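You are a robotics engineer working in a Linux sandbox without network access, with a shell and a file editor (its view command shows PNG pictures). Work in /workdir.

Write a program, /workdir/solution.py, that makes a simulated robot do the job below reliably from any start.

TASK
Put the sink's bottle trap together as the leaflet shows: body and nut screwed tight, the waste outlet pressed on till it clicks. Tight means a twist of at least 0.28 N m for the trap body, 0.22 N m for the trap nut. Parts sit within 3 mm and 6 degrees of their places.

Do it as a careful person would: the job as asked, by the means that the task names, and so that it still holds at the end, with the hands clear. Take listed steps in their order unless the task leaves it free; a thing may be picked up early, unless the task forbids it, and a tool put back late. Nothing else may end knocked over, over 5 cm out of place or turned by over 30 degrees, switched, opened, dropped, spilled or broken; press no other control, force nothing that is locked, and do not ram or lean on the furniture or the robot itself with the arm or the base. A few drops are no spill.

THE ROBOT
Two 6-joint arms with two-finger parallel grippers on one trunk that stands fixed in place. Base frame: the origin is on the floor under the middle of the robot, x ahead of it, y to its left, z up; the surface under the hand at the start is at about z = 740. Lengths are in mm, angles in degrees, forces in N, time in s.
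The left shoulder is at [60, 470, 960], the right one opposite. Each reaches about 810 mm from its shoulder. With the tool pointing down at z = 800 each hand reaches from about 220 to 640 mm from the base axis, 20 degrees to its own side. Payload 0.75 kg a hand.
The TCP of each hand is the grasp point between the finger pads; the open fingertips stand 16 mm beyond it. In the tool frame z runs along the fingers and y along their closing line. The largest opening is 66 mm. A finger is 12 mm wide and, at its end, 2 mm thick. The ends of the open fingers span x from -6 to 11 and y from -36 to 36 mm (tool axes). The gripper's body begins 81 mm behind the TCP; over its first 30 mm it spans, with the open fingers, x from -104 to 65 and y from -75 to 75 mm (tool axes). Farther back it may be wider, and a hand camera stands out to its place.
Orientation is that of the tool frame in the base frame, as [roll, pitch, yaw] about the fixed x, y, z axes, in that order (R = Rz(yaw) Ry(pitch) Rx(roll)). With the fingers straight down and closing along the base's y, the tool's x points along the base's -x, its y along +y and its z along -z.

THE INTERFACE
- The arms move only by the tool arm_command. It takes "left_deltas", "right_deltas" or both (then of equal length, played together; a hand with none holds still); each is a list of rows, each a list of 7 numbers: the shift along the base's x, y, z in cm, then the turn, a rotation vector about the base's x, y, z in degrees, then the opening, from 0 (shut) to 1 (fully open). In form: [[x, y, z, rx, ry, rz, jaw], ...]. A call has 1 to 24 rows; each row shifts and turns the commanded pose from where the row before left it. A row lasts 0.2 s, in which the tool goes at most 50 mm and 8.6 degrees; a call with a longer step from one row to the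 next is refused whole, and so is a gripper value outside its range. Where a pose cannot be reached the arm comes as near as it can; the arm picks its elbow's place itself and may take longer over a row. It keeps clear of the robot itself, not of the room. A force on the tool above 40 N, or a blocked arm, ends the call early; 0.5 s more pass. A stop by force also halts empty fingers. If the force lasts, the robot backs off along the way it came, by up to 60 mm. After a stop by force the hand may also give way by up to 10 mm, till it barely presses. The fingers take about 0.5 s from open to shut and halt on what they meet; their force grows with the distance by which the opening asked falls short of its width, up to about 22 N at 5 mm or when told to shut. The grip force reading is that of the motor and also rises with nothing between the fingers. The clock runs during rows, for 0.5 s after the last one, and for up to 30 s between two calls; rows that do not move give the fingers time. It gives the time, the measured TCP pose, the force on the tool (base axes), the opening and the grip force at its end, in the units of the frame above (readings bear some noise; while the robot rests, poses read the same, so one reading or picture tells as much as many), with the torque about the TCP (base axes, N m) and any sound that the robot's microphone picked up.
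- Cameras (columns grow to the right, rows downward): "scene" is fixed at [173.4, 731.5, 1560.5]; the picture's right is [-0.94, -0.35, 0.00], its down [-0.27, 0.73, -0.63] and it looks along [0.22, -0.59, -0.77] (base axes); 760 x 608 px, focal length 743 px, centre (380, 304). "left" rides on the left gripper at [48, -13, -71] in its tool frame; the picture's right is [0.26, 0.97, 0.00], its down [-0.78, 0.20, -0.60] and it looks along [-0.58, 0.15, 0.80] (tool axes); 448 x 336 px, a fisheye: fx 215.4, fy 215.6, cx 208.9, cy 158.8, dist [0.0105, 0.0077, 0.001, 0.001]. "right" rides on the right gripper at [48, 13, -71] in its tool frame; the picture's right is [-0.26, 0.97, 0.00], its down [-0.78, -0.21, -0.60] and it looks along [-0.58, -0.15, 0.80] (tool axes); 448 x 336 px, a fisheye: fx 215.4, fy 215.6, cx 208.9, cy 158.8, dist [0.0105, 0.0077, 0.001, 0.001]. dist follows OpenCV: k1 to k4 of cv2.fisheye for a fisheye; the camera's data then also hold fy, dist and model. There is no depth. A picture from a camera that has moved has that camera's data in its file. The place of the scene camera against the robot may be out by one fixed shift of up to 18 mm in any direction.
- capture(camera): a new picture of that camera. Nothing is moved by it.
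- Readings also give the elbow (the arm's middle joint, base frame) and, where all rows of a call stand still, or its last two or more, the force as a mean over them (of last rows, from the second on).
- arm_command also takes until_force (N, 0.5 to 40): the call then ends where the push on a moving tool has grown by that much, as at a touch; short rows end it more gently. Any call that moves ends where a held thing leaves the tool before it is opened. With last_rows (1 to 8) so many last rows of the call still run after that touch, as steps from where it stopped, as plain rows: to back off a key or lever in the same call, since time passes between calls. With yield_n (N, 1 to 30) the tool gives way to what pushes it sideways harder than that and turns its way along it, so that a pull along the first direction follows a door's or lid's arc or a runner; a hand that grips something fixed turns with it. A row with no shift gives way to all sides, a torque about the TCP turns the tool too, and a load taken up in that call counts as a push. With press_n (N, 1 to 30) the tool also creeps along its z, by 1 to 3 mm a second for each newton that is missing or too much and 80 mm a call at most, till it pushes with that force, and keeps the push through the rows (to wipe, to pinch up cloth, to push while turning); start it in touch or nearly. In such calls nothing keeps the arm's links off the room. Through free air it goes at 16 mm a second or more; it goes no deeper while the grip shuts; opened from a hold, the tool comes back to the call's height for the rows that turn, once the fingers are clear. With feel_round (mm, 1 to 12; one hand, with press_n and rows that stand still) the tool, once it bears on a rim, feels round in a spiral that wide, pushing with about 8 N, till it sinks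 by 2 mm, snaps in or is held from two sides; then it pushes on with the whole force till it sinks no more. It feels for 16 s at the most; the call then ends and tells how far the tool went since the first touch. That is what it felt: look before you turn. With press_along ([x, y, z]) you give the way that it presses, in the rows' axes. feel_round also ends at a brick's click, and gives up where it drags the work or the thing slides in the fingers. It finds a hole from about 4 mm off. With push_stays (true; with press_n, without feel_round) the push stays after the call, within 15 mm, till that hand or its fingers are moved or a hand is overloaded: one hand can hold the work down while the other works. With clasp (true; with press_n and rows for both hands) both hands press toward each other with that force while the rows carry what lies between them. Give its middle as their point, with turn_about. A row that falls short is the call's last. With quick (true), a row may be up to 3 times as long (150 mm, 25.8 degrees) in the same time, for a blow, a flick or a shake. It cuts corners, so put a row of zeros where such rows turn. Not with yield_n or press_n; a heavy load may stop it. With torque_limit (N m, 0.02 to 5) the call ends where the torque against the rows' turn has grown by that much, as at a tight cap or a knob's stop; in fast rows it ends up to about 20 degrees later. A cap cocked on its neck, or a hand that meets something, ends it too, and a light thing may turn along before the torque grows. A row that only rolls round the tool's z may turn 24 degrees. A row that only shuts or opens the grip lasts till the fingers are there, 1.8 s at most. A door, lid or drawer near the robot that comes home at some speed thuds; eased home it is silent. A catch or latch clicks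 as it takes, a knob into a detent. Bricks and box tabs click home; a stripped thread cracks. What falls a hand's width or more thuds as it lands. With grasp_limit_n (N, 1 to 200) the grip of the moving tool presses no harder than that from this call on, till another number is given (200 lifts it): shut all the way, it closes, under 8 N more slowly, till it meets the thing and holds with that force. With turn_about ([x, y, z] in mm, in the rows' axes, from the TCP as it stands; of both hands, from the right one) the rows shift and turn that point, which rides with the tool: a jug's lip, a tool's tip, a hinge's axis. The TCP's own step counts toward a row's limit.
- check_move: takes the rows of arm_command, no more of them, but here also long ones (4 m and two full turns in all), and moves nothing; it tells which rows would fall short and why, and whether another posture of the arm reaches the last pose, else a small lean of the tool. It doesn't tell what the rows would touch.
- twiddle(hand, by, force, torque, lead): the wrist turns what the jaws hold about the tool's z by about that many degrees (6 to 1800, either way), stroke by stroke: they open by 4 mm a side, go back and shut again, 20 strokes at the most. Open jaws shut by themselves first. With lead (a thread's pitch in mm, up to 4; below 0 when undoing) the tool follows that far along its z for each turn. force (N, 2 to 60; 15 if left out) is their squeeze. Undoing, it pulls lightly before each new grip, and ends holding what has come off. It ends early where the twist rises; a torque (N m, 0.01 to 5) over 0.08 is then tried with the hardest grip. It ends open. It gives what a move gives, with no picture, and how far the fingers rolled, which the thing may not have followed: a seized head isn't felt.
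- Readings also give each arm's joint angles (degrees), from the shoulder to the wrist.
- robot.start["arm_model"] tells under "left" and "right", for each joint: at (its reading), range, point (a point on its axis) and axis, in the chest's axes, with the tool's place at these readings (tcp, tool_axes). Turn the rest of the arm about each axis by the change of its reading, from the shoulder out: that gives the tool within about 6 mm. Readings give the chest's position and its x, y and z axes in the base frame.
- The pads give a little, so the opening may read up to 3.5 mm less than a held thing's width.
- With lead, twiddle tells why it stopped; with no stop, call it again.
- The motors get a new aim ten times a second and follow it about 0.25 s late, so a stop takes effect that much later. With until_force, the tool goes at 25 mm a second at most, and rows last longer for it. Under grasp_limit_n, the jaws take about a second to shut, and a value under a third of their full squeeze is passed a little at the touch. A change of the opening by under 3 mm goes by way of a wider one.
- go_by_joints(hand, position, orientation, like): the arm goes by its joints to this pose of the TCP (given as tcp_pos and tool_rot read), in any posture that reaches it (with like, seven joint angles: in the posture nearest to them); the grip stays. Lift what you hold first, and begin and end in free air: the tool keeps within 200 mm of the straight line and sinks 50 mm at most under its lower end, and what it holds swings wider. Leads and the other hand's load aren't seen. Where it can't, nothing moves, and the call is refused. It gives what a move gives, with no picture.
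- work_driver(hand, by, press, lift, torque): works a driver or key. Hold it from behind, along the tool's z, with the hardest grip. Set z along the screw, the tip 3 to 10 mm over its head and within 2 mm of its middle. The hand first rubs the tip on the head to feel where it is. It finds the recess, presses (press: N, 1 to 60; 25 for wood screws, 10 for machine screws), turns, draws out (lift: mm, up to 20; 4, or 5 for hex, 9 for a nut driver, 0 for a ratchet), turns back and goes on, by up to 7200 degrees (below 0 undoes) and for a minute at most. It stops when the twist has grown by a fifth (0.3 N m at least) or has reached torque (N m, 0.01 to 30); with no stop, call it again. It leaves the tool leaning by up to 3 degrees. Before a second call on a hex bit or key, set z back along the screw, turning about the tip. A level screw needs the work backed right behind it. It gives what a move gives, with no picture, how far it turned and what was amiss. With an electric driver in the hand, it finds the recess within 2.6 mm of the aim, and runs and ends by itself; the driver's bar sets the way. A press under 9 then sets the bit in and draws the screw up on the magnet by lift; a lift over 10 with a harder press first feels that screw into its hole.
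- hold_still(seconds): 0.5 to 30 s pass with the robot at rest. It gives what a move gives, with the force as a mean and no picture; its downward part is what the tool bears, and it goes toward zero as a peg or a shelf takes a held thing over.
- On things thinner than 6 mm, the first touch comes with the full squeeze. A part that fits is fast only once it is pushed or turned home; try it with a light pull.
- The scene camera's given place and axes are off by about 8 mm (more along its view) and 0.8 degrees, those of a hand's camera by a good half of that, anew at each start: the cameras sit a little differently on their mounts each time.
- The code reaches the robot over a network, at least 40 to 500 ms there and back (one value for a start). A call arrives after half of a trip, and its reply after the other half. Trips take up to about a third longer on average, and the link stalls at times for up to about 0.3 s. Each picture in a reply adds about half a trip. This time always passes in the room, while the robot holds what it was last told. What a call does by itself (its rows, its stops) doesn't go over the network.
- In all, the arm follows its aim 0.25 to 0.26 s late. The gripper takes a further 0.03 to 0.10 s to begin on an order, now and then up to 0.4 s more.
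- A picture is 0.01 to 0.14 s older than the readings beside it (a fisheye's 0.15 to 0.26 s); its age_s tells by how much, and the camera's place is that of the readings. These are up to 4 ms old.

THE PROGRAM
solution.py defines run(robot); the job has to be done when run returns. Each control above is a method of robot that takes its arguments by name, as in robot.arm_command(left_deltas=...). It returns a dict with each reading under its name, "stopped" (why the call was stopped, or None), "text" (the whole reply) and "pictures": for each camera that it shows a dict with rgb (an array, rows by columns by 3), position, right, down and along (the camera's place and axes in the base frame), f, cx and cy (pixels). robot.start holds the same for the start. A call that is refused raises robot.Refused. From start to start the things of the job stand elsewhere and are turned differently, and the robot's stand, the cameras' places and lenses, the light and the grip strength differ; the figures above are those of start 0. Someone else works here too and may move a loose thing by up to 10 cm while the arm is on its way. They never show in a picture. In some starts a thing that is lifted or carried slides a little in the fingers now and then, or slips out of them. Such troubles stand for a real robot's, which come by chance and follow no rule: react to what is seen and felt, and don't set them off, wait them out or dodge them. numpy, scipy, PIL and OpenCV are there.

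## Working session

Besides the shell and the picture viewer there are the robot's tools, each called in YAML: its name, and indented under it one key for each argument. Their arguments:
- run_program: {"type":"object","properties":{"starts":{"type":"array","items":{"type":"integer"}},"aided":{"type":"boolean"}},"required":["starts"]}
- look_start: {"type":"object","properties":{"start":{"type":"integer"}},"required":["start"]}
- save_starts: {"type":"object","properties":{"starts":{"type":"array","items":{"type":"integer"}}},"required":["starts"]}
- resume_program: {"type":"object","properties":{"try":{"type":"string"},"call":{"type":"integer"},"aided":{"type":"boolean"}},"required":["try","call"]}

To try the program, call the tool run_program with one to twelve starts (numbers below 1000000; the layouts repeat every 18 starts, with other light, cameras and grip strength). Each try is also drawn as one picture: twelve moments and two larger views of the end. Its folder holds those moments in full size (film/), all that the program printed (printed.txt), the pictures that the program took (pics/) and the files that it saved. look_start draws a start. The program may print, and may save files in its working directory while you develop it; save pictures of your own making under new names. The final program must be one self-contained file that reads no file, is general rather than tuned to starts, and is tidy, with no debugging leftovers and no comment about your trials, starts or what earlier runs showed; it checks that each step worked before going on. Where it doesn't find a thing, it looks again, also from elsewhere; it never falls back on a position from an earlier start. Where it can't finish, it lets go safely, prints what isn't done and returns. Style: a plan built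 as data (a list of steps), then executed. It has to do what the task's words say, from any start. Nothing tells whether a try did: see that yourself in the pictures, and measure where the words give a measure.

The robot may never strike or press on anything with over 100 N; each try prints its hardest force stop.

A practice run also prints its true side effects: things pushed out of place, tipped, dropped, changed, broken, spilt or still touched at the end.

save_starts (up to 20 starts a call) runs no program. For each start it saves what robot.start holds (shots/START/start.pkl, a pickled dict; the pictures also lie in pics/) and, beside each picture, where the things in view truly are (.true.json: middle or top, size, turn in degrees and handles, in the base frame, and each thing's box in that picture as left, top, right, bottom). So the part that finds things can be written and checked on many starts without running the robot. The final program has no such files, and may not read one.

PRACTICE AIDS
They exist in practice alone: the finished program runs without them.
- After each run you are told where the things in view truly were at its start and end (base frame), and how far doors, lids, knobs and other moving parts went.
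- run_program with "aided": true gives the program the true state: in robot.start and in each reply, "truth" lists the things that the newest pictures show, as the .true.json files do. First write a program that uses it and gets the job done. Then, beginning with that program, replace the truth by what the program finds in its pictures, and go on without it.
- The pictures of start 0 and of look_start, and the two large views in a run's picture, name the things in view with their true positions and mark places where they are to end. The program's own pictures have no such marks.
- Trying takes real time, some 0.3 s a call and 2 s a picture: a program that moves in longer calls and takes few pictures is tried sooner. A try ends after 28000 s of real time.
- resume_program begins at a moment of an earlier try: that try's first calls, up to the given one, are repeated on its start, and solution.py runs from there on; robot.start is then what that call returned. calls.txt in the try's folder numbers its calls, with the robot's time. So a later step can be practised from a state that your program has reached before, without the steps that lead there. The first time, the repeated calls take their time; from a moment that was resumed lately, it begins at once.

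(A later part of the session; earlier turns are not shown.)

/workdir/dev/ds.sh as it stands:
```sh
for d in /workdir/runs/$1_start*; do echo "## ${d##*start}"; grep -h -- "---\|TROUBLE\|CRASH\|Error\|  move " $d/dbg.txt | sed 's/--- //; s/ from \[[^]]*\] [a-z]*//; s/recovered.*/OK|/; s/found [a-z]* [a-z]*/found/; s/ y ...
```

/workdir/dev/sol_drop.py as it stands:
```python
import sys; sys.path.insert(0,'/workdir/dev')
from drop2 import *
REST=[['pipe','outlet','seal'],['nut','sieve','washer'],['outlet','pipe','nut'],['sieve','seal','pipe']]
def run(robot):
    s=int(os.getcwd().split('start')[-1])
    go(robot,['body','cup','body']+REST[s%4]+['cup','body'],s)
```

```bash
cd /workdir && cat src/70_assembly.py src/90_plan.py
```

```text
# ---------------------------------------------------------------- putting the trap together

SCREWING_REACH = 562.0
CREEP = 7.0  # Allowed for the stack creeping away from the arm that screws.
STROKE, STROKE_LEAD = 320.0, 2.7
SIDE_TILT, SIDE_HEIGHT, SIDE_POINT = 74.0, 33.0, np.array([2.5, 0.0, 7.0])
SIDE_WAY = ((100, 115), (60, 20), (36, 4), (0, 0))


def side_pose(arm, foot, back=0.0, up=0.0):
    """The tool pose that holds the cup from the side, or one on the way there."""
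    heading = arm.heading_to(foot)
    point = foot + apply(turn(z=heading), (-back, 0, SIDE_HEIGHT + up))
    return tool_pose(point, heading, SIDE_TILT) @ shift(*-SIDE_POINT)


def lift_for_holder(holder, foot, obstacles):
    """How far the stack has to be lifted off this foot for that hand to get at the cup."""
    for lift in range(26, 135, 12):
        poses = [side_pose(holder, foot + lift * UP, *stage) for stage in SIDE_WAY]
        if all(holder.slack(pose) > 0 and holder.joints_for(pose)[4] < -10
               and clearance(pose, MAX_OPENING, obstacles) > 11 for pose in poses):
            return lift
    return np.inf


def rolled(arm):
    """How far the hand is turned clockwise from facing away from its shoulder."""
    return wrap(arm.heading_to(arm.pose[:3, 3]) + 90 - bearing(arm.pose[:, 1]))


class Fitter(Handler):
    """The steps of the job. Each can be tried again after clear_hands."""

    holder = None

    def choose_site(self, cup):
        """A level place with room round it where one hand can screw while the other holds."""
        bench, arms = self.bench, self.rig.arms
        spots = bench.level_spots(46)
        reach = np.array([arm.reach_to(spots) for arm in arms])
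        near, far = np.sort(reach, 0)
        usable = (spots[:, 0] >= 350) & (near < SCREWING_REACH - 8) & (near > 330) & (far < 760)
        if bench.stack:
            usable &= self.nearest_arm(bench.stack.pose[:3, 3]).reach_to(spots) < SCREWING_REACH
        spots, reach = spots[usable], reach[:, usable]
        cost = np.maximum(reach - 540, 0).sum(0) / 45 + (spots[:, 0] < 365) * 0.5
        cost += np.maximum(90 - bench.inland(spots), 0) / 25
        if "body" in bench.parts:
            cost += 2.0 * (self.nearest_arm(bench.parts["body"].pose[:3, 3]).reach_to(spots) > SCREWING_REACH)
        for thing in bench.things(cup):
            gap = norm(spots[:, None, :2] - thing.skin()[:, :2], axis=2).min(1)
            cost += (np.maximum(100 - gap, 0) / 25) ** 2 + 50 * (gap < 48)
        obstacles, options = bench.obstacles(cup), []
        for k in np.argsort(cost)[:120:2]:
            options.append((cost[k] + lift_for_holder(arms[reach[:, k].argmax()], spots[k], obstacles) / 30, k))
        if min(options, default=(np.inf,))[0] > 50:
            raise Failed("there is no room on the table to work in")
        #D say('site', spots[min(options)[1]], 'cost %.1f %.1f' % (cost[min(options)[1]], min(options)[0]), 'reach', reach[:, min(options)[1]])
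        best = spots[min(options)[1]]
        return best - apply(turn(z=self.nearest_arm(best).heading_to(best)), (CREEP, 0, 0))

    def stand_cup(self):
        """Stands the cup where both hands can work on it."""
        bench = self.bench
        site = self.choose_site(bench.parts.get("cup"))
        arm, heading = self.fetch("cup", site, 20)
        self.set_down(arm, "cup", self.carrying_pose(arm, site, heading) @ arm.grip)
        if "cup" in bench.lost or norm(bench.parts["cup"].pose[:2, 3] - site[:2]) > 15:
            raise Failed("the cup doesn't stand where it was put")
        bench.stack = Stack(bench.parts.pop("cup").pose, site)

    def sight_stack(self, arm, views, reach, depth, turned=False):
        """Corrects the stack's pose, off by up to reach sideways and depth in height, from one more picture."""
        stack, view = self.bench.stack, self.rig.look(arm)
        if arm.load:
            self.sight_load(view)
        before = stack.pose
        if not views:
            stack.pose = upright(stack.pose, stack.top)
            locate(view, stack, stack.top, reach, depth)
            stack.pose = upright(stack.pose, stack.top)
        else:
            shifts = grid((reach, 0.8), (reach, 0.8), (depth, 2))
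            score = search(view, stack, shifts) - 0.001 * norm(shifts, axis=1)
            stack.pose = shift(*shifts[score.argmax()]) @ stack.pose
        if turned and "body" in stack.seats:
            find_spout([*views, view], stack)
        fit([*views, view], [stack],
            [(stack, stack.pose @ shift(z=stack.top), [0.4, 0.4, 4, 3, 3, min(depth, 1)])]
            + [(earlier, earlier.pose, [0.08, 0.08, 0.1, 0.15, 0.15, 0.15]) for earlier in views])
        views.append(view)
        #D say('  stack moved', on_axis(stack.pose, stack.top) - on_axis(before, stack.top), err('cup', stack.pose), 'q', *['%.2f/%d' % agreement(v, stack) for v in views], *(['rel', self.offset_of_load(arm), rel(self, arm)] if arm.load else [])); pic('stack', view, [stack, *view.around])
        stack.astray = len(views) == 1 and agreement(view, stack)[0] < 0.43
        if stack.astray:
            stack.pose = before
            raise Failed("the stack is not where it was")

    def find_stack(self):
        """Looks for the stack round its last place."""
        stack = self.bench.stack
        last = self.bench.floor_at(stack.pose[:3, 3])
        stack.pose = shift(*last)
        shifts, score = grid((130, 2), (130, 2), (0, 1)), np.zeros((131, 131))
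        for view in self.look_at(last + stack.top * UP):
            score += cv2.dilate(search(view, stack, shifts, span=2).reshape(score.shape), np.ones((3, 3)))
        stack.pose = shift(*self.bench.floor_at(last + shifts[score.argmax()]))
        #D say('  stack found', stack.pose[:3, 3], score.max(), err('cup', stack.pose))
        self.inspect_stack()
        stack.in_the_way |= norm(stack.pose[:2, 3] - last[:2]) > 25

    def move_stack(self):
        """Carries the stack to a place with more room."""
        stack = self.bench.stack
        stack.in_the_way = False
        site, name = self.choose_site(stack), max(stack.fastened, key=stack.seats.get)
        arm, _ = self.inspect_stack()
        self.lift_stack(arm, name, PARTS[name].grip, 20)
        self.travel(arm, self.carrying_pose(arm, site + 20 * UP, arm.heading_to(site)))
        stack.site = site
        self.check_hold(arm, name)
        self.lower_stack(arm)

    def get_ready(self):
        """Sees to a stack that has gone astray or stands in the way."""
        stack = self.bench and self.bench.stack
        if stack and stack.astray:
            self.find_stack()
        if stack and stack.in_the_way:
            self.move_stack()

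    def inspect_stack(self):
        """Brings the hand that screws over the stack and looks at it from all sides; gives that arm and its views."""
        stack, views = self.bench.stack, []
        arm = self.nearest_arm(stack.pose[:3, 3])
        self.park(self.rig.other(arm))
        arm.opening = MAX_OPENING
        for roll in (120, 0, -120):
            self.travel(arm, arm.within_reach(self.axis_pose(arm, stack.top + 14, roll)))
            self.sight_stack(arm, views, 2 if views else 14, 1 if views else 6, turned=True)
        return arm, views

    def offset_of_load(self, arm):
        """Where the load's foot is from the stack's foot, with z along the stack."""
        stack = self.bench.stack
        return apply(turn(*swing(stack.pose[:3, 2], UP)), (arm.pose @ arm.grip - stack.pose)[:3, 3])

    def sits(self, name, views):
        """Whether one of these pictures bears out the part at its seat, and the stack better with it than without."""
        stack, bare = self.bench.stack, copy(self.bench.stack)
        bare.seat(name, None)
        evidence = [agreement(view, stack.part(name), [stack])[0]
                    + 2 * (agreement(view, stack)[0] - agreement(view, bare)[0]) for view in views]
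        #D say('  sits', name, *['%.2f' % s for s in evidence], tr(name, 'cup'))
        return max(evidence) > (0.42 if PARTS[name].ring[3] == STEEL else 0.6)

    def fell_on(self, name, seat):
        """Whether a part that was lost near the stack has come to rest at its seat."""
        stack = self.bench.stack
        if name in self.bench.lost and norm(self.bench.lost[name] - stack.pose[:3, 3]) < 30:
            stack.seat(name, seat)
            try:
                if self.sits(name, self.inspect_stack()[1]):
                    del self.bench.lost[name]
            finally:
                stack.seat(name, None if name in self.bench.lost else seat)
        return name in stack.seats

    def put_on(self, name, rim, seat, tilts=TILTS):
        """Fetches a part, leads its foot past a rim and lowers it onto its seat; gives the arm, still holding."""
        stack = self.bench.stack
        arm, heading = self.fetch(name, on_axis(stack.pose, seat), stack.top - seat + 22, tilts)
        views, drift = [], np.zeros(3)

        def at(height):
            return self.carrying_pose(arm, on_axis(stack.pose, height) - drift, heading, stack.pose[:3, 2])

        def height():
            return self.offset_of_load(arm)[2]

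        ahead = apply(turn(z=heading), (PARTS[name].ahead, 0, 0))
        self.travel(arm, arm.within_reach(shift(*ahead) @ at(stack.top + 24)))
        self.check_hold(arm, name)
        self.sight_stack(arm, views, 14, 6)
        if rim < stack.top - 5:
            arm.line(at(stack.top + 10), 8)
            self.sight_stack(arm, views, 2, 1)
            arm.settle(at(stack.top + 8), arm.grip[:3, 3], 1.5)
        for _ in range(8):
            arm.line(arm.swung_up(at(rim - 1), arm.grip[:3, 3], 14), 6)
            self.sight_stack(arm, views, 2 if views else 8, 1)
            arm.sink(height() - rim - 6)
            arm.settle(at(rim - 1), arm.grip[:3, 3], 1.0, gap=5)
            self.sight_stack(arm, views, 0, 1)
            arm.settle(at(rim - 1), arm.grip[:3, 3], 0.6, gap=5)
            #D say('  hover', self.offset_of_load(arm))
            arm.sink(height() - rim + 6)
            #D say('  entered', self.offset_of_load(arm), 'rim', rim, 'F', arm.force)
            if height() < max(rim - 3.5, seat + 2):
                break
            if arm.force[2] < 6:
                arm.sink(3)
            #D say('  AGAIN', self.offset_of_load(arm), 'F', arm.force); pic('again', self.rig.look(arm), [stack])
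            if height() < rim - 3.5:
                break
            views, drift = [], np.clip(0.25 * self.offset_of_load(arm), -0.7, 0.7) * (1, 1, 0)
        else:
            raise Failed(f"the {name} doesn't go on")
        if height() > seat + 14:
            arm.line(at(seat + 9), 4, learn=False)
            #D say('  down', self.offset_of_load(arm), 'F', arm.force)
        for _ in range(3):
            if height() > seat + 3:
                arm.settle(at(seat), arm.grip[:3, 3], 1.5, gap=height() - seat)
            self.touch_down(arm, min(height() - seat, 10))
            #D say('  seated', self.offset_of_load(arm), 'F', arm.force, tr(name, 'cup'))
            if height() < seat + 3.5:
                stack.seat(name, seat)
                del self.bench.parts[name]
                arm.load = None
                return arm
        raise Failed(f"the {name} doesn't go down to its seat")

    def leave_stack(self, arm, name):
        """Lets go of a part on the stack and looks whether it stays at its seat."""
        stack, views = self.bench.stack, []
        self.let_go(arm, PARTS[name].width + 16, self.depth_in_stack(arm))
        arm.set_jaws(MAX_OPENING)
        self.sight_stack(arm, views, 10, 0.5)
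        if not self.sits(name, views):
            stack.seat(name, None)
            self.bench.lose(name, stack.pose[:3, 3])
            raise Failed(f"the {name} is not seen at its seat")

    def depth_in_stack(self, arm):
        """How far the hand has to rise for its fingers and its load to be clear of the stack."""
        stack = self.bench.stack
        lowest = min([apply(arm.pose, TIPS)] + ([(arm.pose @ arm.grip)[:3, 3]] if arm.load else []), key=lambda p: p[2])
        if stack is None or norm(lowest[:2] - stack.pose[:2, 3]) > 70:
            return 0.0
        return max(on_axis(stack.pose, stack.top + 14)[2] - lowest[2], 0)

    def insert(self, name, rim, seat):
        """Lays a loose part on the stack."""
        if not self.fell_on(name, seat):
            self.leave_stack(self.put_on(name, rim, seat), name)

    def press_on(self, name, rim, rest, seat):
        """Sets a part on the stack and presses it, harder and harder, till it clicks."""
        stack = self.bench.stack
        self.rig.clicked &= name not in self.bench.parts
        arm = self.take_over(name) if self.fell_on(name, rest) else self.put_on(name, rim, rest)
        for force in (8, 12, 17, 24):
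            arm.press(force)
            #D say('  pressed', force, self.rig.clicked, arm.force, tr(name, 'pipe', 'cup'))
            if self.rig.clicked:
                stack.seat(name, seat)
                stack.fastened.add(name)
                return self.leave_stack(arm, name)
        raise Failed(f"the {name} doesn't click")

    def axis_pose(self, arm, height, roll, point=ON_AXIS):
        """The tool along the stack's axis with a point of its fingers at this height and the wrist rolled that far."""
        stack = self.bench.stack
        return (shift(*on_axis(stack.pose, height)) @ turn(*swing(UP, stack.pose[:3, 2]))
                @ tool_pose((0, 0, 0), arm.heading_to(stack.pose[:3, 3]) - roll) @ shift(*-point))

    def grip_from_above(self, arm, name, height, point=ON_AXIS):
        """Grips a part of the stack this high over its own foot."""
        height += self.bench.stack.seats[name]
        arm.line(self.axis_pose(arm, height + 0.5, rolled(arm), point), 6)
        arm.settle(self.axis_pose(arm, height, rolled(arm), point), point, 1.1)
        arm.set_jaws(0)
        #D say('  gripped', name, arm.width, 'miss', apply(inv(arm.pose), on_axis(self.bench.stack.pose, height)) - point)
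        if arm.width < PARTS[name].width - 3.5:
            raise Failed(f"the {name} is not in the fingers")

    def take_over(self, name):
        """Grips a part of the stack along its axis; gives the arm."""
        arm, _ = self.inspect_stack()
        arm.roll(-STROKE / 2 - rolled(arm))
        self.grip_from_above(arm, name, PARTS[name].grip)
        return arm

    def screw_on(self, name, rim, rest, seat, tilts):
        """Sets a part on its thread and turns it down."""
        arm = None if self.fell_on(name, rest) else self.put_on(name, rim, rest, tilts)
        if arm and arm.pose[2, 2] > -0.997:
            self.leave_stack(arm, name)
            arm = None
        self.run_down(arm or self.take_over(name), name, seat)

    def run_down(self, arm, name, seat):
        """Turns the gripped part, stroke by stroke, till it sinks no more; pressing keeps the cup from turning."""
        stack = self.bench.stack
        for stroke in range(9):
            if stroke:
                self.grip_from_above(arm, name, PARTS[name].grip)
            arm.press(14)
            before = arm.pose[2, 3]
            arm.roll(STROKE / 2 - rolled(arm))
            drop = np.clip(before - arm.pose[2, 3], 0, STROKE_LEAD)
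            #D say('  stroke drop %.1f' % (before - arm.pose[2, 3]), 'F', arm.force, 'Mz', arm.moment[2], 'w', arm.width, tr(name, 'cup'))
            stack.seat(name, max(seat, stack.seats[name] - drop))
            self.let_go(arm, MAX_OPENING, 0)
            stack.pose = shift(*(apply(arm.pose, ON_AXIS) - stack.pose[:3, 3])[:2]) @ upright(stack.pose)
            if drop < 1.5 and stack.seats[name] < seat + (2.5 if stroke > 4 else 0.5):
                stack.seat(name, seat)
                stack.fastened.add(name)
                return self.rise(arm, self.depth_in_stack(arm))
            arm.roll(-STROKE / 2 - rolled(arm))
            self.sight_stack(arm, [], 4, 0.3, turned=True)
        raise Failed(f"the {name} doesn't run down its thread")

    def lift_stack(self, arm, name, height, lift):
        """Lifts the stack by a fastened part, with the fingers clear of the spout."""
        stack = self.bench.stack
        facing = arm.heading_to(stack.pose[:3, 3]) + 180
        arm.roll(np.clip(wrap(facing - bearing(stack.pose[:, 0])), -168, 168) - rolled(arm))
        self.sight_stack(arm, [], 2, 0.5)
        self.grip_from_above(arm, name, height, TIPS)
        arm.load, arm.grip, arm.span = stack, inv(arm.pose) @ stack.pose, arm.width
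        self.rise(arm, lift, 6)
        self.check_hold(arm, name)

    def lower_stack(self, arm):
        """Stands the lifted stack on its site; if it has slipped to a narrower part, looks how low it hangs."""
        stack = self.bench.stack
        if abs(arm.width - arm.span) > 3.5:
            stack.pose = arm.pose @ arm.grip @ shift(z=-30)
            locate(self.rig.look(arm), stack, stack.top, 5, 30)
            #D say('  slid', (stack.pose - arm.pose @ arm.grip)[:3, 3], tr('cup', 'nut', 'pipe'), stack.pose[:3, 3]); pic('slid', self.rig.look(arm), [stack])
            arm.grip, arm.span = inv(arm.pose) @ stack.pose, arm.width
        for height in (18, 6):
            arm.line(shift(*stack.site + height * UP - (arm.pose @ arm.grip)[:3, 3]) @ arm.pose, 5)
        self.touch_down(arm, 5)
        self.let_go(arm, MAX_OPENING, stack.top + 14 - apply(inv(arm.grip), TIPS)[2])
        self.sight_stack(arm, [], 8, 6)

    def tighten(self, name, height, twist):
        """Lifts the stack by a screwed part and twists that against the other hand, which holds the cup."""
        stack = self.bench.stack
        if name not in stack.fastened:
            self.run_down(self.take_over(name), name, stack.seats[name])
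        arm, views = self.inspect_stack()
        holder, foot = self.rig.other(arm), stack.pose[:3, 3].copy()
        self.check_places(views, side_pose(holder, foot, 100)[:3, 3], 200)
        lift = lift_for_holder(holder, self.bench.floor_at(foot), self.bench.obstacles(stack))
        #D say('  lift', lift, 'spout', err('body', stack.pose @ shift(z=56)))
        if lift == np.inf:
            stack.in_the_way = True
            raise Failed("there is no room to hold the cup")
        self.park(holder)
        self.travel(arm, self.axis_pose(arm, stack.top + 14, -120))
        self.lift_stack(arm, name, height, lift)
        arm.roll(wrap(arm.heading_to(foot) + 180 - holder.heading_to(foot)) - 20 - rolled(arm))
        arm.roll(8)
        friction = arm.moment[2]
        stack.pose = arm.pose @ arm.grip
        self.hold_cup(holder)
        reached = self.twist(arm, friction, twist + 0.13)
        #D self.rig.look(holder); say('  twisted %.2f' % reached, tr(name, 'body', 'cup'))
        self.release_cup()
        self.lower_stack(arm)
        if reached < twist / 2:
            stack.fastened.remove(name)
        if reached < twist + 0.03:
            raise Failed(f"the {name} is not tight")
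        print(f"The {name} is tightened with {reached:.2f} N m.")

    @staticmethod
    def twist(arm, friction, goal):
        """Twists up to a torque, or till the fingers slip; gives the greatest torque beyond the wrist's friction."""
        torques, width = [], arm.width
        for _ in range(25):
            arm.roll(2.5)
            torques.append(arm.moment[2] - friction)
            #D h = arm.rig.other(arm); say('   twist Mz %.2f fr %.2f lag %.2f' % (arm.moment[2], friction, arm.aim[5] - arm.joints[5]), 'holder', h.moment[2], arm.width, h.width)
            slipping = max(torques) > goal / 2 and np.argmax(torques) < len(torques) - 2
            if torques[-1] >= goal or slipping or arm.width < width - 0.8:
                break
        arm.ease()
        return max(torques)

    def hold_cup(self, arm):
        stack, views = self.bench.stack, []
        arm.opening, arm.span = MAX_OPENING, PARTS["cup"].width
        self.travel(arm, side_pose(arm, stack.pose[:3, 3], *SIDE_WAY[0]))
        self.holder = arm
        for stage in SIDE_WAY[1:-1]:
            arm.line(side_pose(arm, stack.pose[:3, 3], *stage), 12)
            self.check_hold(self.rig.other(arm), "stack")
            self.sight_stack(arm, views, 3 if views else 14, 2 if views else 14)
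        arm.settle(side_pose(arm, stack.pose[:3, 3], *SIDE_WAY[-2]), SIDE_POINT, 1.5)
        arm.line(side_pose(arm, stack.pose[:3, 3]), 6)
        arm.settle(side_pose(arm, stack.pose[:3, 3]), SIDE_POINT, 1.2)
        arm.set_jaws(0)
        #D say('  holder', arm.width, arm.force)
        self.check_hold(arm, "cup")

    def release_cup(self):
        arm, foot = self.holder, self.bench.stack.pose[:3, 3]
        self.let_go(arm, MAX_OPENING, 0)
        for stage in SIDE_WAY[1::-1]:
            arm.line(side_pose(arm, foot, *stage), 10)
        self.holder = None
        self.park(arm)

    def clear_hands(self):
        """Gets both hands empty and out of the way, whatever they were at."""
        if self.holder:
            self.release_cup()
        for arm in sorted(self.rig.arms, key=lambda arm: arm.pose[2, 3]):
            if arm.load:
                self.put_back(arm)
            else:
                self.let_go(arm, max(arm.opening, arm.width + 16), self.depth_in_stack(arm) if self.bench else 0)
            self.park(arm)

    def put_back(self, arm):
        """Puts the load back where it was taken from, or notes where the hand lost it."""
        bench, held, tips = self.bench, 5 < arm.width < MAX_OPENING - 3, apply(arm.pose, TIPS)
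        name = next((name for name, thing in bench.parts.items() if thing is arm.load), None)
        if not name and held:
            self.lower_stack(arm)
        elif not name:
            bench.stack.astray = True
            self.let_go(arm, MAX_OPENING, bench.stack.top + 14 - apply(inv(arm.grip), TIPS)[2])
            bench.stack.pose = upright(bench.stack.pose)
        elif held:
            self.rise(arm, self.depth_in_stack(arm), 5)
            self.set_down(arm, name, arm.origin)
        else:
            depth, arm.load = self.depth_in_stack(arm), None
            bench.lose(name, tips)
            self.let_go(arm, MAX_OPENING, depth)
# ---------------------------------------------------------------- the plan

# Heights are those of the part's foot over the cup's: where it meets the rim, rests at first and sits in the end.
Step = namedtuple("Step", "title action details")
PLAN = [
    Step("find the parts", Fitter.survey, {}),
    Step("stand the cup ready", Fitter.stand_cup, {}),
    Step("lay the seal on the cup", Fitter.insert, dict(name="seal", rim=66, seat=52)),
    Step("screw the body on", Fitter.screw_on, dict(name="body", rim=66, rest=64.5, seat=56, tilts=(0,))),
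    Step("tighten the body", Fitter.tighten, dict(name="body", height=50, twist=0.28)),
    Step("put the pipe in", Fitter.insert, dict(name="pipe", rim=140, seat=96)),
    Step("slide the washer down the pipe", Fitter.insert, dict(name="washer", rim=196, seat=140)),
    Step("screw the nut on", Fitter.screw_on, dict(name="nut", rim=175, rest=136.5, seat=129, tilts=TILTS)),
    Step("tighten the nut", Fitter.tighten, dict(name="nut", height=9, twist=0.22)),
    Step("press the outlet on", Fitter.press_on, dict(name="outlet", rim=196, rest=184, seat=180)),
    Step("put the sieve in", Fitter.insert, dict(name="sieve", rim=222, seat=200)),
]
ATTEMPTS = 6
# Pictures that show too little can also leave a computation without data.
TROUBLES = (Failed, ValueError, IndexError, cv2.error)


def clear_hands(fitter):
    for _ in range(ATTEMPTS):
        try:
            return fitter.clear_hands()
        except TROUBLES as trouble:
            print(f"While clearing the hands: {trouble}.")
            #D say('TROUBLE clearing', trouble)


def carry_out(fitter, step):
    """Tries a step till it has worked, with the hands cleared in between; tells whether it has."""
    for _ in range(ATTEMPTS):
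        try:
            fitter.get_ready()
            step.action(fitter, **step.details)
            return True
        except TROUBLES as trouble:
            print(f"While trying to {step.title}: {trouble}.")
            #D say('TROUBLE', trouble); save(fitter, 'c%d' % S['calls'])
            clear_hands(fitter)
    return False


def run(robot):
    fitter = Fitter(robot)
    for number, step in enumerate(PLAN):
        if not carry_out(fitter, step):
            print("Not done:", "; ".join(step.title for step in PLAN[number:]) + ".")
            return
    clear_hands(fitter)
    print("The bottle trap is put together.")
```

```bash
cd /workdir && cp dev/sol_drop.py solution.py && cp -r src src_031 && df -h . | tail -1
```

```text
/dev/vda        252G  8.0G   74G  10% /
```

run_program:
  starts: [300,301,302,303,304,305,306,307,308,309,310,311]
  aided: true

```text
start 300: the program ran to its end; ended at 1009 s after 593 calls; force stops 0; side effects: none; picture: runs/031_start300/film.png
truly, at the start (base frame, mm): trap cup middle [512.0, 49.0, 773.0], turned 14.0 degrees; black trap seal middle [366.0, 317.0, 754.0], turned -96.0 degrees; inlet pipe middle [555.0, -107.0, 790.0], turned 172.0 degrees; red washer middle [304.0, 118.0, 744.0], turned -44.0 degrees; waste sieve middle [424.0, -79.0, 762.0], turned -180.0 degrees; trap body middle [401.0, 96.0, 782.0], turned 43.0 degrees; trap nut middle [283.0, 14.0, 752.0], turned 72.0 degrees; waste outlet middle [527.0, -283.0, 761.0], turned 81.0 degrees; blue tray middle [408.0, -125.0, 746.0], turned -90.0 degrees; blue tray middle [427.0, 275.0, 746.0], turned -96.0 degrees
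truly, at the end (base frame, mm): trap cup middle [311.0, -289.0, 773.0], turned 137.0 degrees; black trap seal middle [363.0, 313.0, 754.0], turned -66.0 degrees; inlet pipe middle [480.0, -169.0, 794.0], turned 108.0 degrees; red washer middle [304.0, 118.0, 744.0], turned -44.0 degrees; waste sieve middle [420.0, -78.0, 762.0], turned 180.0 degrees; trap body middle [380.0, 21.0, 782.0], turned 132.0 degrees; trap nut middle [283.0, 14.0, 752.0], turned 72.0 degrees; waste outlet middle [543.0, -272.0, 761.0], turned 85.0 degrees; blue tray middle [427.0, 275.0, 746.0], turned -96.0 degrees; blue tray middle [408.0, -125.0, 746.0], turned -90.0 degrees

start 301: the program ran to its end; ended at 1198 s after 630 calls; force stops 0; side effects: none; picture: runs/031_start301/film.png
truly, at the start (base frame, mm): trap cup middle [396.0, 90.0, 773.0], turned 177.0 degrees; black trap seal middle [284.0, 345.0, 754.0], turned -88.0 degrees; inlet pipe middle [443.0, -189.0, 790.0], turned -138.0 degrees; red washer middle [234.0, 153.0, 744.0], turned 23.0 degrees; waste sieve middle [301.0, 43.0, 758.0], turned -135.0 degrees; trap body middle [400.0, 299.0, 786.0], turned 100.0 degrees; trap nut middle [475.0, 127.0, 752.0], turned -169.0 degrees; waste outlet middle [333.0, -204.0, 761.0], turned 87.0 degrees; blue tray middle [358.0, -75.0, 746.0], turned -90.0 degrees; blue tray middle [350.0, 312.0, 746.0], turned -88.0 degrees; bottle trap leaflet middle [654.0, 253.0, 873.0], turned -90.0 degrees
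truly, at the end (base frame, mm): trap cup middle [374.0, 130.0, 773.0], turned -142.0 degrees; black trap seal middle [286.0, 345.0, 754.0], turned -88.0 degrees; inlet pipe middle [443.0, -189.0, 790.0], turned -138.0 degrees; red washer middle [253.0, 150.0, 744.0], turned -2.0 degrees; waste sieve middle [294.0, -24.0, 762.0], turned 129.0 degrees; trap body middle [372.0, 270.0, 786.0], turned -109.0 degrees; trap nut middle [368.0, -97.0, 756.0], turned 121.0 degrees; waste outlet middle [333.0, -204.0, 761.0], turned 87.0 degrees; blue tray middle [352.0, 312.0, 746.0], turned -89.0 degrees; bottle trap leaflet middle [654.0, 253.0, 873.0], turned -90.0 degrees; blue tray middle [358.0, -75.0, 746.0], turned -90.0 degrees

start 302: the program ran to its end; ended at 1136 s after 669 calls; force stops 0; side effects: none; picture: runs/031_start302/film.png
truly, at the start (base frame, mm): trap cup middle [312.0, 80.0, 773.0], turned 30.0 degrees; black trap seal middle [293.0, 343.0, 754.0], turned -86.0 degrees; inlet pipe middle [446.0, 126.0, 790.0], turned 86.0 degrees; red washer middle [300.0, 161.0, 744.0], turned 88.0 degrees; waste sieve middle [455.0, -226.0, 758.0], turned 112.0 degrees; trap body middle [356.0, 252.0, 786.0], turned -173.0 degrees; trap nut middle [509.0, -31.0, 752.0], turned 143.0 degrees; waste outlet middle [349.0, -243.0, 761.0], turned -165.0 degrees; blue tray middle [317.0, -68.0, 746.0], turned -88.0 degrees; blue tray middle [361.0, 313.0, 746.0], turned -86.0 degrees
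truly, at the end (base frame, mm): trap cup middle [433.0, 160.0, 773.0], turned -43.0 degrees; black trap seal middle [293.0, 343.0, 754.0], turned -86.0 degrees; inlet pipe middle [399.0, -27.0, 794.0], turned 129.0 degrees; red washer middle [301.0, 160.0, 744.0], turned 88.0 degrees; waste sieve middle [455.0, -226.0, 758.0], turned 112.0 degrees; trap body middle [294.0, -49.0, 786.0], turned 168.0 degrees; trap nut middle [359.0, 65.0, 752.0], turned 141.0 degrees; waste outlet middle [347.0, -236.0, 761.0], turned -114.0 degrees; blue tray middle [361.0, 312.0, 746.0], turned -86.0 degrees; blue tray middle [316.0, -66.0, 746.0], turned -88.0 degrees; bottle trap leaflet middle [671.0, 260.0, 873.0], turned -102.0 degrees

start 303: the program ran to its end; ended at 889 s after 501 calls; force stops 0; side effects: none; picture: runs/031_start303/film.png
truly, at the start (base frame, mm): trap cup middle [459.0, 2.0, 773.0], turned -41.0 degrees; black trap seal middle [307.0, 259.0, 754.0], turned -80.0 degrees; inlet pipe middle [357.0, -214.0, 794.0], turned 81.0 degrees; red washer middle [211.0, 15.0, 744.0], turned 88.0 degrees; waste sieve middle [392.0, -335.0, 758.0], turned -102.0 degrees; trap body middle [413.0, 267.0, 786.0], turned 38.0 degrees; trap nut middle [337.0, 41.0, 752.0], turned -98.0 degrees; waste outlet middle [527.0, -222.0, 761.0], turned 13.0 degrees; blue tray middle [377.0, 236.0, 746.0], turned -80.0 degrees; blue tray middle [358.0, -175.0, 746.0], turned -90.0 degrees; bottle trap leaflet middle [670.0, 129.0, 873.0], turned -88.0 degrees
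truly, at the end (base frame, mm): trap cup middle [271.0, -158.0, 777.0], turned 121.0 degrees; black trap seal middle [304.0, 257.0, 754.0], turned -48.0 degrees; inlet pipe middle [358.0, -201.0, 794.0], turned 59.0 degrees; red washer middle [211.0, 15.0, 744.0], turned 88.0 degrees; waste sieve middle [425.0, -343.0, 758.0], turned -72.0 degrees; trap body middle [443.0, -140.0, 789.0], turned -110.0 degrees; trap nut middle [337.0, 41.0, 752.0], turned -98.0 degrees; waste outlet middle [527.0, -222.0, 761.0], turned 13.0 degrees; blue tray middle [376.0, 236.0, 746.0], turned -80.0 degrees; blue tray middle [358.0, -175.0, 746.0], turned -90.0 degrees

start 304: the program ran to its end; ended at 960 s after 579 calls; force stops 0; side effects: none; picture: runs/031_start304/film.png
truly, at the start (base frame, mm): trap cup middle [327.0, 172.0, 773.0], turned -84.0 degrees; black trap seal middle [402.0, 371.0, 754.0], turned -94.0 degrees; inlet pipe middle [540.0, 77.0, 790.0], turned -17.0 degrees; red washer middle [337.0, 61.0, 744.0], turned -107.0 degrees; waste sieve middle [425.0, -60.0, 762.0], turned 112.0 degrees; trap body middle [455.0, 120.0, 782.0], turned -74.0 degrees; trap nut middle [462.0, -231.0, 752.0], turned -74.0 degrees; waste outlet middle [555.0, 151.0, 761.0], turned -100.0 degrees; blue tray middle [453.0, -78.0, 746.0], turned -91.0 degrees; blue tray middle [464.0, 332.0, 746.0], turned -94.0 degrees; bottle trap leaflet middle [769.0, 248.0, 873.0], turned -94.0 degrees
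truly, at the end (base frame, mm): trap cup middle [349.0, 147.0, 773.0], turned -90.0 degrees; black trap seal middle [403.0, 370.0, 754.0], turned -94.0 degrees; inlet pipe middle [464.0, 201.0, 790.0], turned -154.0 degrees; red washer middle [337.0, 61.0, 744.0], turned -107.0 degrees; waste sieve middle [423.0, -63.0, 762.0], turned 111.0 degrees; trap body middle [291.0, -242.0, 782.0], turned 145.0 degrees; trap nut middle [462.0, -231.0, 752.0], turned -74.0 degrees; waste outlet middle [659.0, -78.0, 761.0], turned -76.0 degrees; blue tray middle [465.0, 331.0, 746.0], turned -94.0 degrees; blue tray middle [452.0, -81.0, 746.0], turned -92.0 degrees

start 305: the program ran to its end; ended at 979 s after 569 calls; force stops 0; side effects: none; picture: runs/031_start305/film.png
truly, at the start (base frame, mm): trap cup middle [491.0, 200.0, 773.0], turned 139.0 degrees; black trap seal middle [356.0, 432.0, 754.0], turned -93.0 degrees; inlet pipe middle [575.0, -33.0, 790.0], turned 118.0 degrees; red washer middle [346.0, 241.0, 744.0], turned -63.0 degrees; waste sieve middle [291.0, 145.0, 758.0], turned 154.0 degrees; trap body middle [459.0, 446.0, 786.0], turned 86.0 degrees; trap nut middle [423.0, -189.0, 752.0], turned 116.0 degrees; waste outlet middle [397.0, 156.0, 761.0], turned -78.0 degrees; blue tray middle [408.0, -25.0, 746.0], turned -90.0 degrees; blue tray middle [419.0, 393.0, 746.0], turned -93.0 degrees; bottle trap leaflet middle [706.0, 287.0, 873.0], turned -102.0 degrees
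truly, at the end (base frame, mm): trap cup middle [406.0, 183.0, 773.0], turned -45.0 degrees; black trap seal middle [244.0, 35.0, 742.0], turned 175.0 degrees; inlet pipe middle [575.0, -33.0, 790.0], turned 118.0 degrees; red washer middle [330.0, -9.0, 748.0], turned 9.0 degrees; waste sieve middle [307.0, 224.0, 758.0], turned 79.0 degrees; trap body middle [318.0, -241.0, 782.0], turned -4.0 degrees; trap nut middle [454.0, -204.0, 752.0], turned 141.0 degrees; waste outlet middle [426.0, 0.0, 765.0], turned -88.0 degrees; blue tray middle [419.0, 395.0, 746.0], turned -93.0 degrees; bottle trap leaflet middle [706.0, 287.0, 873.0], turned -102.0 degrees

start 306: the program ran to its end; ended at 752 s after 425 calls; force stops 0; side effects: none; picture: runs/031_start306/film.png
truly, at the start (base frame, mm): trap cup middle [391.0, 164.0, 773.0], turned -10.0 degrees; black trap seal middle [328.0, 378.0, 754.0], turned -81.0 degrees; inlet pipe middle [531.0, 203.0, 790.0], turned 147.0 degrees; red washer middle [274.0, 160.0, 744.0], turned -125.0 degrees; waste sieve middle [518.0, 131.0, 758.0], turned 79.0 degrees; trap body middle [450.0, 327.0, 786.0], turned 83.0 degrees; trap nut middle [331.0, -172.0, 752.0], turned 65.0 degrees; waste outlet middle [322.0, 17.0, 765.0], turned -52.0 degrees; blue tray middle [408.0, -25.0, 746.0], turned -90.0 degrees; blue tray middle [397.0, 353.0, 746.0], turned -81.0 degrees; bottle trap leaflet middle [678.0, 355.0, 873.0], turned -88.0 degrees
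truly, at the end (base frame, mm): trap cup middle [377.0, 138.0, 773.0], turned 81.0 degrees; black trap seal middle [328.0, 378.0, 754.0], turned -81.0 degrees; inlet pipe middle [560.0, 196.0, 790.0], turned 152.0 degrees; red washer middle [274.0, 160.0, 744.0], turned -125.0 degrees; waste sieve middle [518.0, 131.0, 758.0], turned 79.0 degrees; trap body middle [491.0, 1.0, 789.0], turned -128.0 degrees; trap nut middle [339.0, -186.0, 752.0], turned 93.0 degrees; waste outlet middle [321.0, -2.0, 765.0], turned -67.0 degrees; blue tray middle [397.0, 353.0, 746.0], turned -81.0 degrees; bottle trap leaflet middle [678.0, 355.0, 873.0], turned -88.0 degrees

start 307: the program ran to its end; ended at 1698 s after 898 calls; force stops 0; side effects: trap body on the floor; picture: runs/031_start307/film.png
truly, at the start (base frame, mm): trap cup middle [533.0, 184.0, 773.0], turned -43.0 degrees; black trap seal middle [417.0, 397.0, 754.0], turned -90.0 degrees; inlet pipe middle [381.0, -7.0, 794.0], turned 24.0 degrees; red washer middle [446.0, 150.0, 744.0], turned 102.0 degrees; waste sieve middle [313.0, 151.0, 758.0], turned 167.0 degrees; trap body middle [530.0, 389.0, 786.0], turned -29.0 degrees; trap nut middle [405.0, -157.0, 752.0], turned -154.0 degrees; waste outlet middle [538.0, -178.0, 761.0], turned -175.0 degrees; blue tray middle [458.0, -25.0, 746.0], turned -90.0 degrees; blue tray middle [482.0, 363.0, 746.0], turned -90.0 degrees; bottle trap leaflet middle [748.0, 279.0, 873.0], turned -86.0 degrees
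truly, at the end (base frame, mm): trap cup middle [419.0, -267.0, 773.0], turned -72.0 degrees; black trap seal middle [467.0, 362.0, 746.0], turned -165.0 degrees; inlet pipe middle [293.0, 228.0, 790.0], turned -26.0 degrees; red washer middle [446.0, 150.0, 744.0], turned 102.0 degrees; waste sieve middle [464.0, 216.0, 758.0], turned 133.0 degrees; trap nut middle [405.0, -157.0, 752.0], turned -154.0 degrees; blue tray middle [483.0, 363.0, 746.0], turned -90.0 degrees

start 308: the program ran to its end; ended at 814 s after 480 calls; force stops 0; side effects: none; picture: runs/031_start308/film.png
truly, at the start (base frame, mm): trap cup middle [437.0, 70.0, 773.0], turned -110.0 degrees; black trap seal middle [293.0, 299.0, 754.0], turned -96.0 degrees; inlet pipe middle [515.0, -203.0, 790.0], turned -65.0 degrees; red washer middle [272.0, -5.0, 744.0], turned -63.0 degrees; waste sieve middle [455.0, -26.0, 758.0], turned 35.0 degrees; trap body middle [454.0, 279.0, 786.0], turned -61.0 degrees; trap nut middle [283.0, 75.0, 752.0], turned 158.0 degrees; waste outlet middle [301.0, -225.0, 765.0], turned -158.0 degrees; blue tray middle [344.0, -197.0, 746.0], turned -82.0 degrees; blue tray middle [354.0, 257.0, 746.0], turned -96.0 degrees; bottle trap leaflet middle [643.0, 138.0, 873.0], turned -83.0 degrees
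truly, at the end (base frame, mm): trap cup middle [441.0, 79.0, 773.0], turned 3.0 degrees; black trap seal middle [292.0, 293.0, 754.0], turned -47.0 degrees; inlet pipe middle [446.0, -233.0, 794.0], turned 28.0 degrees; red washer middle [272.0, -5.0, 744.0], turned -63.0 degrees; waste sieve middle [455.0, -26.0, 758.0], turned 35.0 degrees; trap body middle [341.0, 196.0, 786.0], turned -153.0 degrees; trap nut middle [283.0, 75.0, 752.0], turned 158.0 degrees; waste outlet middle [295.0, -236.0, 765.0], turned -116.0 degrees; blue tray middle [354.0, 257.0, 746.0], turned -96.0 degrees; blue tray middle [344.0, -197.0, 746.0], turned -82.0 degrees

start 309: the program ran to its end; ended at 1238 s after 662 calls; force stops 0; side effects: none; picture: runs/031_start309/film.png
truly, at the start (base frame, mm): trap cup middle [482.0, 104.0, 773.0], turned -96.0 degrees; black trap seal middle [393.0, 350.0, 754.0], turned -90.0 degrees; inlet pipe middle [427.0, -183.0, 790.0], turned 120.0 degrees; red washer middle [343.0, 431.0, 744.0], turned 163.0 degrees; waste sieve middle [529.0, -210.0, 758.0], turned -111.0 degrees; trap body middle [385.0, 98.0, 782.0], turned 59.0 degrees; trap nut middle [552.0, -44.0, 756.0], turned 101.0 degrees; waste outlet middle [579.0, 46.0, 761.0], turned -105.0 degrees; blue tray middle [458.0, 315.0, 746.0], turned -90.0 degrees; blue tray middle [458.0, -75.0, 746.0], turned -90.0 degrees
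truly, at the end (base frame, mm): trap cup middle [481.0, 116.0, 773.0], turned 15.0 degrees; black trap seal middle [294.0, 1.0, 742.0], turned -56.0 degrees; inlet pipe middle [427.0, -183.0, 790.0], turned 120.0 degrees; red washer middle [343.0, 421.0, 752.0], turned -157.0 degrees; waste sieve middle [497.0, -360.0, 758.0], turned -104.0 degrees; trap body middle [322.0, 166.0, 782.0], turned 39.0 degrees; trap nut middle [478.0, -94.0, 756.0], turned 167.0 degrees; waste outlet middle [579.0, 46.0, 761.0], turned -105.0 degrees; blue tray middle [458.0, 315.0, 746.0], turned -90.0 degrees; blue tray middle [458.0, -75.0, 746.0], turned -90.0 degrees

start 310: the program ran to its end; ended at 1200 s after 642 calls; force stops 0; side effects: none; picture: runs/031_start310/film.png
truly, at the start (base frame, mm): trap cup middle [531.0, 24.0, 773.0], turned 31.0 degrees; black trap seal middle [288.0, 322.0, 754.0], turned -88.0 degrees; inlet pipe middle [513.0, -89.0, 794.0], turned -12.0 degrees; red washer middle [496.0, 129.0, 744.0], turned 94.0 degrees; waste sieve middle [441.0, 25.0, 758.0], turned 137.0 degrees; trap body middle [382.0, 312.0, 786.0], turned -115.0 degrees; trap nut middle [303.0, 95.0, 752.0], turned 19.0 degrees; waste outlet middle [562.0, -194.0, 761.0], turned 106.0 degrees; blue tray middle [409.0, -131.0, 746.0], turned -88.0 degrees; blue tray middle [354.0, 289.0, 746.0], turned -88.0 degrees
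truly, at the end (base frame, mm): trap cup middle [314.0, -279.0, 773.0], turned -130.0 degrees; black trap seal middle [288.0, 322.0, 754.0], turned -88.0 degrees; inlet pipe middle [432.0, -110.0, 794.0], turned -69.0 degrees; waste sieve middle [439.0, 24.0, 758.0], turned 135.0 degrees; trap body middle [397.0, 320.0, 786.0], turned -126.0 degrees; trap nut middle [303.0, 95.0, 752.0], turned 19.0 degrees; waste outlet middle [656.0, -361.0, 761.0], turned 26.0 degrees; blue tray middle [354.0, 288.0, 746.0], turned -88.0 degrees; blue tray middle [408.0, -131.0, 746.0], turned -88.0 degrees

start 311: the program ran to its end; ended at 975 s after 546 calls; force stops 0; side effects: none; picture: runs/031_start311/film.png
truly, at the start (base frame, mm): trap cup middle [432.0, 115.0, 773.0], turned 38.0 degrees; black trap seal middle [349.0, 396.0, 754.0], turned -83.0 degrees; inlet pipe middle [449.0, -57.0, 794.0], turned -59.0 degrees; red washer middle [336.0, 138.0, 744.0], turned -15.0 degrees; waste sieve middle [536.0, 182.0, 758.0], turned -159.0 degrees; trap body middle [369.0, 306.0, 786.0], turned 166.0 degrees; trap nut middle [380.0, -85.0, 756.0], turned -168.0 degrees; waste outlet middle [553.0, -36.0, 761.0], turned -108.0 degrees; blue tray middle [418.0, 370.0, 746.0], turned -83.0 degrees; bottle trap leaflet middle [698.0, 295.0, 873.0], turned -95.0 degrees; blue tray middle [408.0, -70.0, 746.0], turned -76.0 degrees
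truly, at the end (base frame, mm): trap cup middle [393.0, 218.0, 773.0], turned 146.0 degrees; black trap seal middle [349.0, 410.0, 750.0], turned -111.0 degrees; inlet pipe middle [354.0, -289.0, 790.0], turned -68.0 degrees; red washer middle [336.0, 138.0, 744.0], turned -15.0 degrees; waste sieve middle [539.0, 183.0, 758.0], turned 174.0 degrees; trap body middle [307.0, 20.0, 782.0], turned -14.0 degrees; trap nut middle [378.0, -84.0, 756.0], turned -169.0 degrees; waste outlet middle [553.0, -36.0, 761.0], turned -108.0 degrees; blue tray middle [418.0, 370.0, 746.0], turned -83.0 degrees; blue tray middle [408.0, -71.0, 746.0], turned -76.0 degrees; bottle trap leaflet middle [698.0, 295.0, 873.0], turned -95.0 degrees
```

```bash
cd /workdir && cp build/final.py solution.py; sh dev/ds.sh 031 700 | head -90
```

```text
## 300
   ok: 8 of 8, moves 9
## 301
 [381] dropped sieve [250 -10] z723 t128 [401] found [250 -10] z723 t128 lean 128 [401] ! no hand [407] mv 128 to 128 at 12 [437] mv 128 to 38 at 12 [483] found [294 -24] z744 t0 lean 2 [483] OK
 [623] ! clearing out of reach 
   ok: 8 of 8, moves 10
## 302
[49] ! the held thing left the tool [91] dropped body [366 253] z738 t93 [109] found [366 253] z738 t93 lean 93 [110] mv 93 to 0 at 76 [131] OK
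 [268] dropped pipe [399 207] z738 t156 [286] found [399 207] z738 t156 lean 24 [287] mv 12 to 0 at 72 [305] ! no hand [311] mv 24 to 0 at 62 [332] found [411 189] z740 t180 lean 180 [334] mv 180 to 90 at 30 [362] mv 91 to 0 at 62 [385] OK
 [461] dropped cup [250 178] z728 t90 [479] found [250 178] z728 t90 lean 90 [480] mv 90 to 90 at 16 [501] mv 90 to 0 at 38 [502] ! out of reach [511] mv 90 to 0 at 38 [530] OK
 [548] ! the held thing left the tool [594] dropped body [222 -58] z737 t93 [612] found [222 -58] z737 t93 lean 94 [615] mv 94 to 94 at 10 [640] mv 94 to 0 at 76 [663] OK
   ok: 8 of 8, moves 10
## 303
 [200] dropped body [525 200] z731 t108 [218] found [525 200] z731 t108 lean 108 [219] mv 108 to 108 at 10 [263] found [276 375] z725 t93 lean 93 [264] mv 93 to 0 at 76 [273] ! out of reach [291] mv 94 to 0 at 76 [311] OK
   ok: 8 of 8, moves 6
## 304
[62] dropped body [532 49] z725 t93 [80] found [532 49] z725 t93 lean 94 [81] mv 0 to 0 at 72 [83] ! no hand [89] mv 94 to 94 at 76 [99] ! the body is not in the fingers [117] mv 94 to 94 at 10 [144] mv 94 to 0 at 76 [169] OK
   ok: 5 of 5, moves 11
## 305
[58] dropped body [421 430] z729 t93 [76] found [421 430] z729 t93 lean 93 [77] mv 93 to 0 at 76 [85] ! the body is not in the fingers [99] mv 94 to 0 at 76 [119] OK
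 [329] dropped sieve [348 186] z732 t90 [347] found [348 186] z732 t90 lean 92 [348] mv 0 to 0 at 20 [371] ! no hand [377] mv 0 to 0 at 31 [395] ! no hand [401] mv 92 to 92 at 12 [427] mv 91 to 0 at 12 [453] OK
   ok: 7 of 7, moves 8
## 306
 [299] dropped cup [308 137] z732 t90 [317] found [308 137] z732 t90 lean 90 [319] mv 90 to 0 at 38 [334] ! the held thing left the tool [359] found [316 115] z728 t90 lean 89 [360] mv 89 to 0 at 16 [380] OK
   ok: 8 of 8, moves 4
## 307
[54] dropped body [622 317] z717 t107 [72] found [622 317] z717 t107 lean 107 [73] mv 107 to 107 at 10 [110] found [296 320] z725 t93 lean 93 [111] mv 93 to 0 at 76 [134] OK
 [319] ! no hand can get at the seal [345] dropped seal [467 362] z744 t180 [363] found [467 362] z744 t180 lean 1 [363] OK
 [511] dropped body [-691 -111] z-15 t93 [634] ! the body can't be seen [761] ! the body can't be seen [889] ! the body can't be seen [894] NOT RECOVERED body body [-691 -111] z-15 t93 
   ok: 7 of 8, moves 7
## 308
   ok: 8 of 8, moves 6
## 309
 [253] dropped nut [478 -94] z744 t180 [283] found [478 -94] z744 t180 lean 61 [283] ! no hand [288] ! no hand [292] ! no hand [296] NOT RECOVERED nut nut [478 -94] z744 t180 [308] dropped sieve [ 497 -360] z740 t0 [326] found [ 497 -360] z740 t0 lean 1 [326] OK
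 [340] dropped washer [343 421] z738 t24 [367] found [343 421] z738 t24 lean 22 [368] mv 0 to 0 at -15 [384] ! no hand [389] ! no hand [393] ! no hand [397] NOT RECOVERED washer washer [343 421] z738 t25 [419] dropped cup [455 68] z729 t90 [437] found [455 68] z729 t90 lean 89 [438] mv 89 to 0 at 38 [464] OK
 [475] ! the held thing left the tool [510] ! the held thing left the tool [548] dropped body [358 131] z725 t93 [566] found [358 131] z725 t93 lean 94 [567] mv 94 to 0 at 76 [578] ! the held thing left the tool [615] found [370 137] z725 t93 lean 94 [616] mv 94 to 94 at 10 [635] mv 93 to 0 at 76 [656] OK
   ok: 6 of 8, moves 7
## 310
 [310] dropped outlet [ 688 -243] z740 t180 [328] found [ 688 -243] z740 t180 lean 179 [329] mv 179 to 91 at 9 [339] ! the held thing left the tool [364] found [ 656 -361] z740 t0 lean 1 [364] OK
 [453] mv 90 to 0 at 62 [496] ! the held thing left the tool [523] mv 90 to 90 at 30 [548] mv 91 to 0 at 30 [591] dropped pipe [ 378 -143] z740 t90 [609] found [ 378 -143] z740 t90 lean 91 [610] mv 91 to 0 at 30 [636] OK
   ok: 5 of 5, moves 7
## 311
 [383] dropped cup [435 201] z729 t90 [401] found [435 201] z729 t90 lean 90 [402] mv 0 to 0 at 72 [421] ! no hand [427] mv 90 to 0 at 38 [451] OK
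   ok: 8 of 8, moves 7
```

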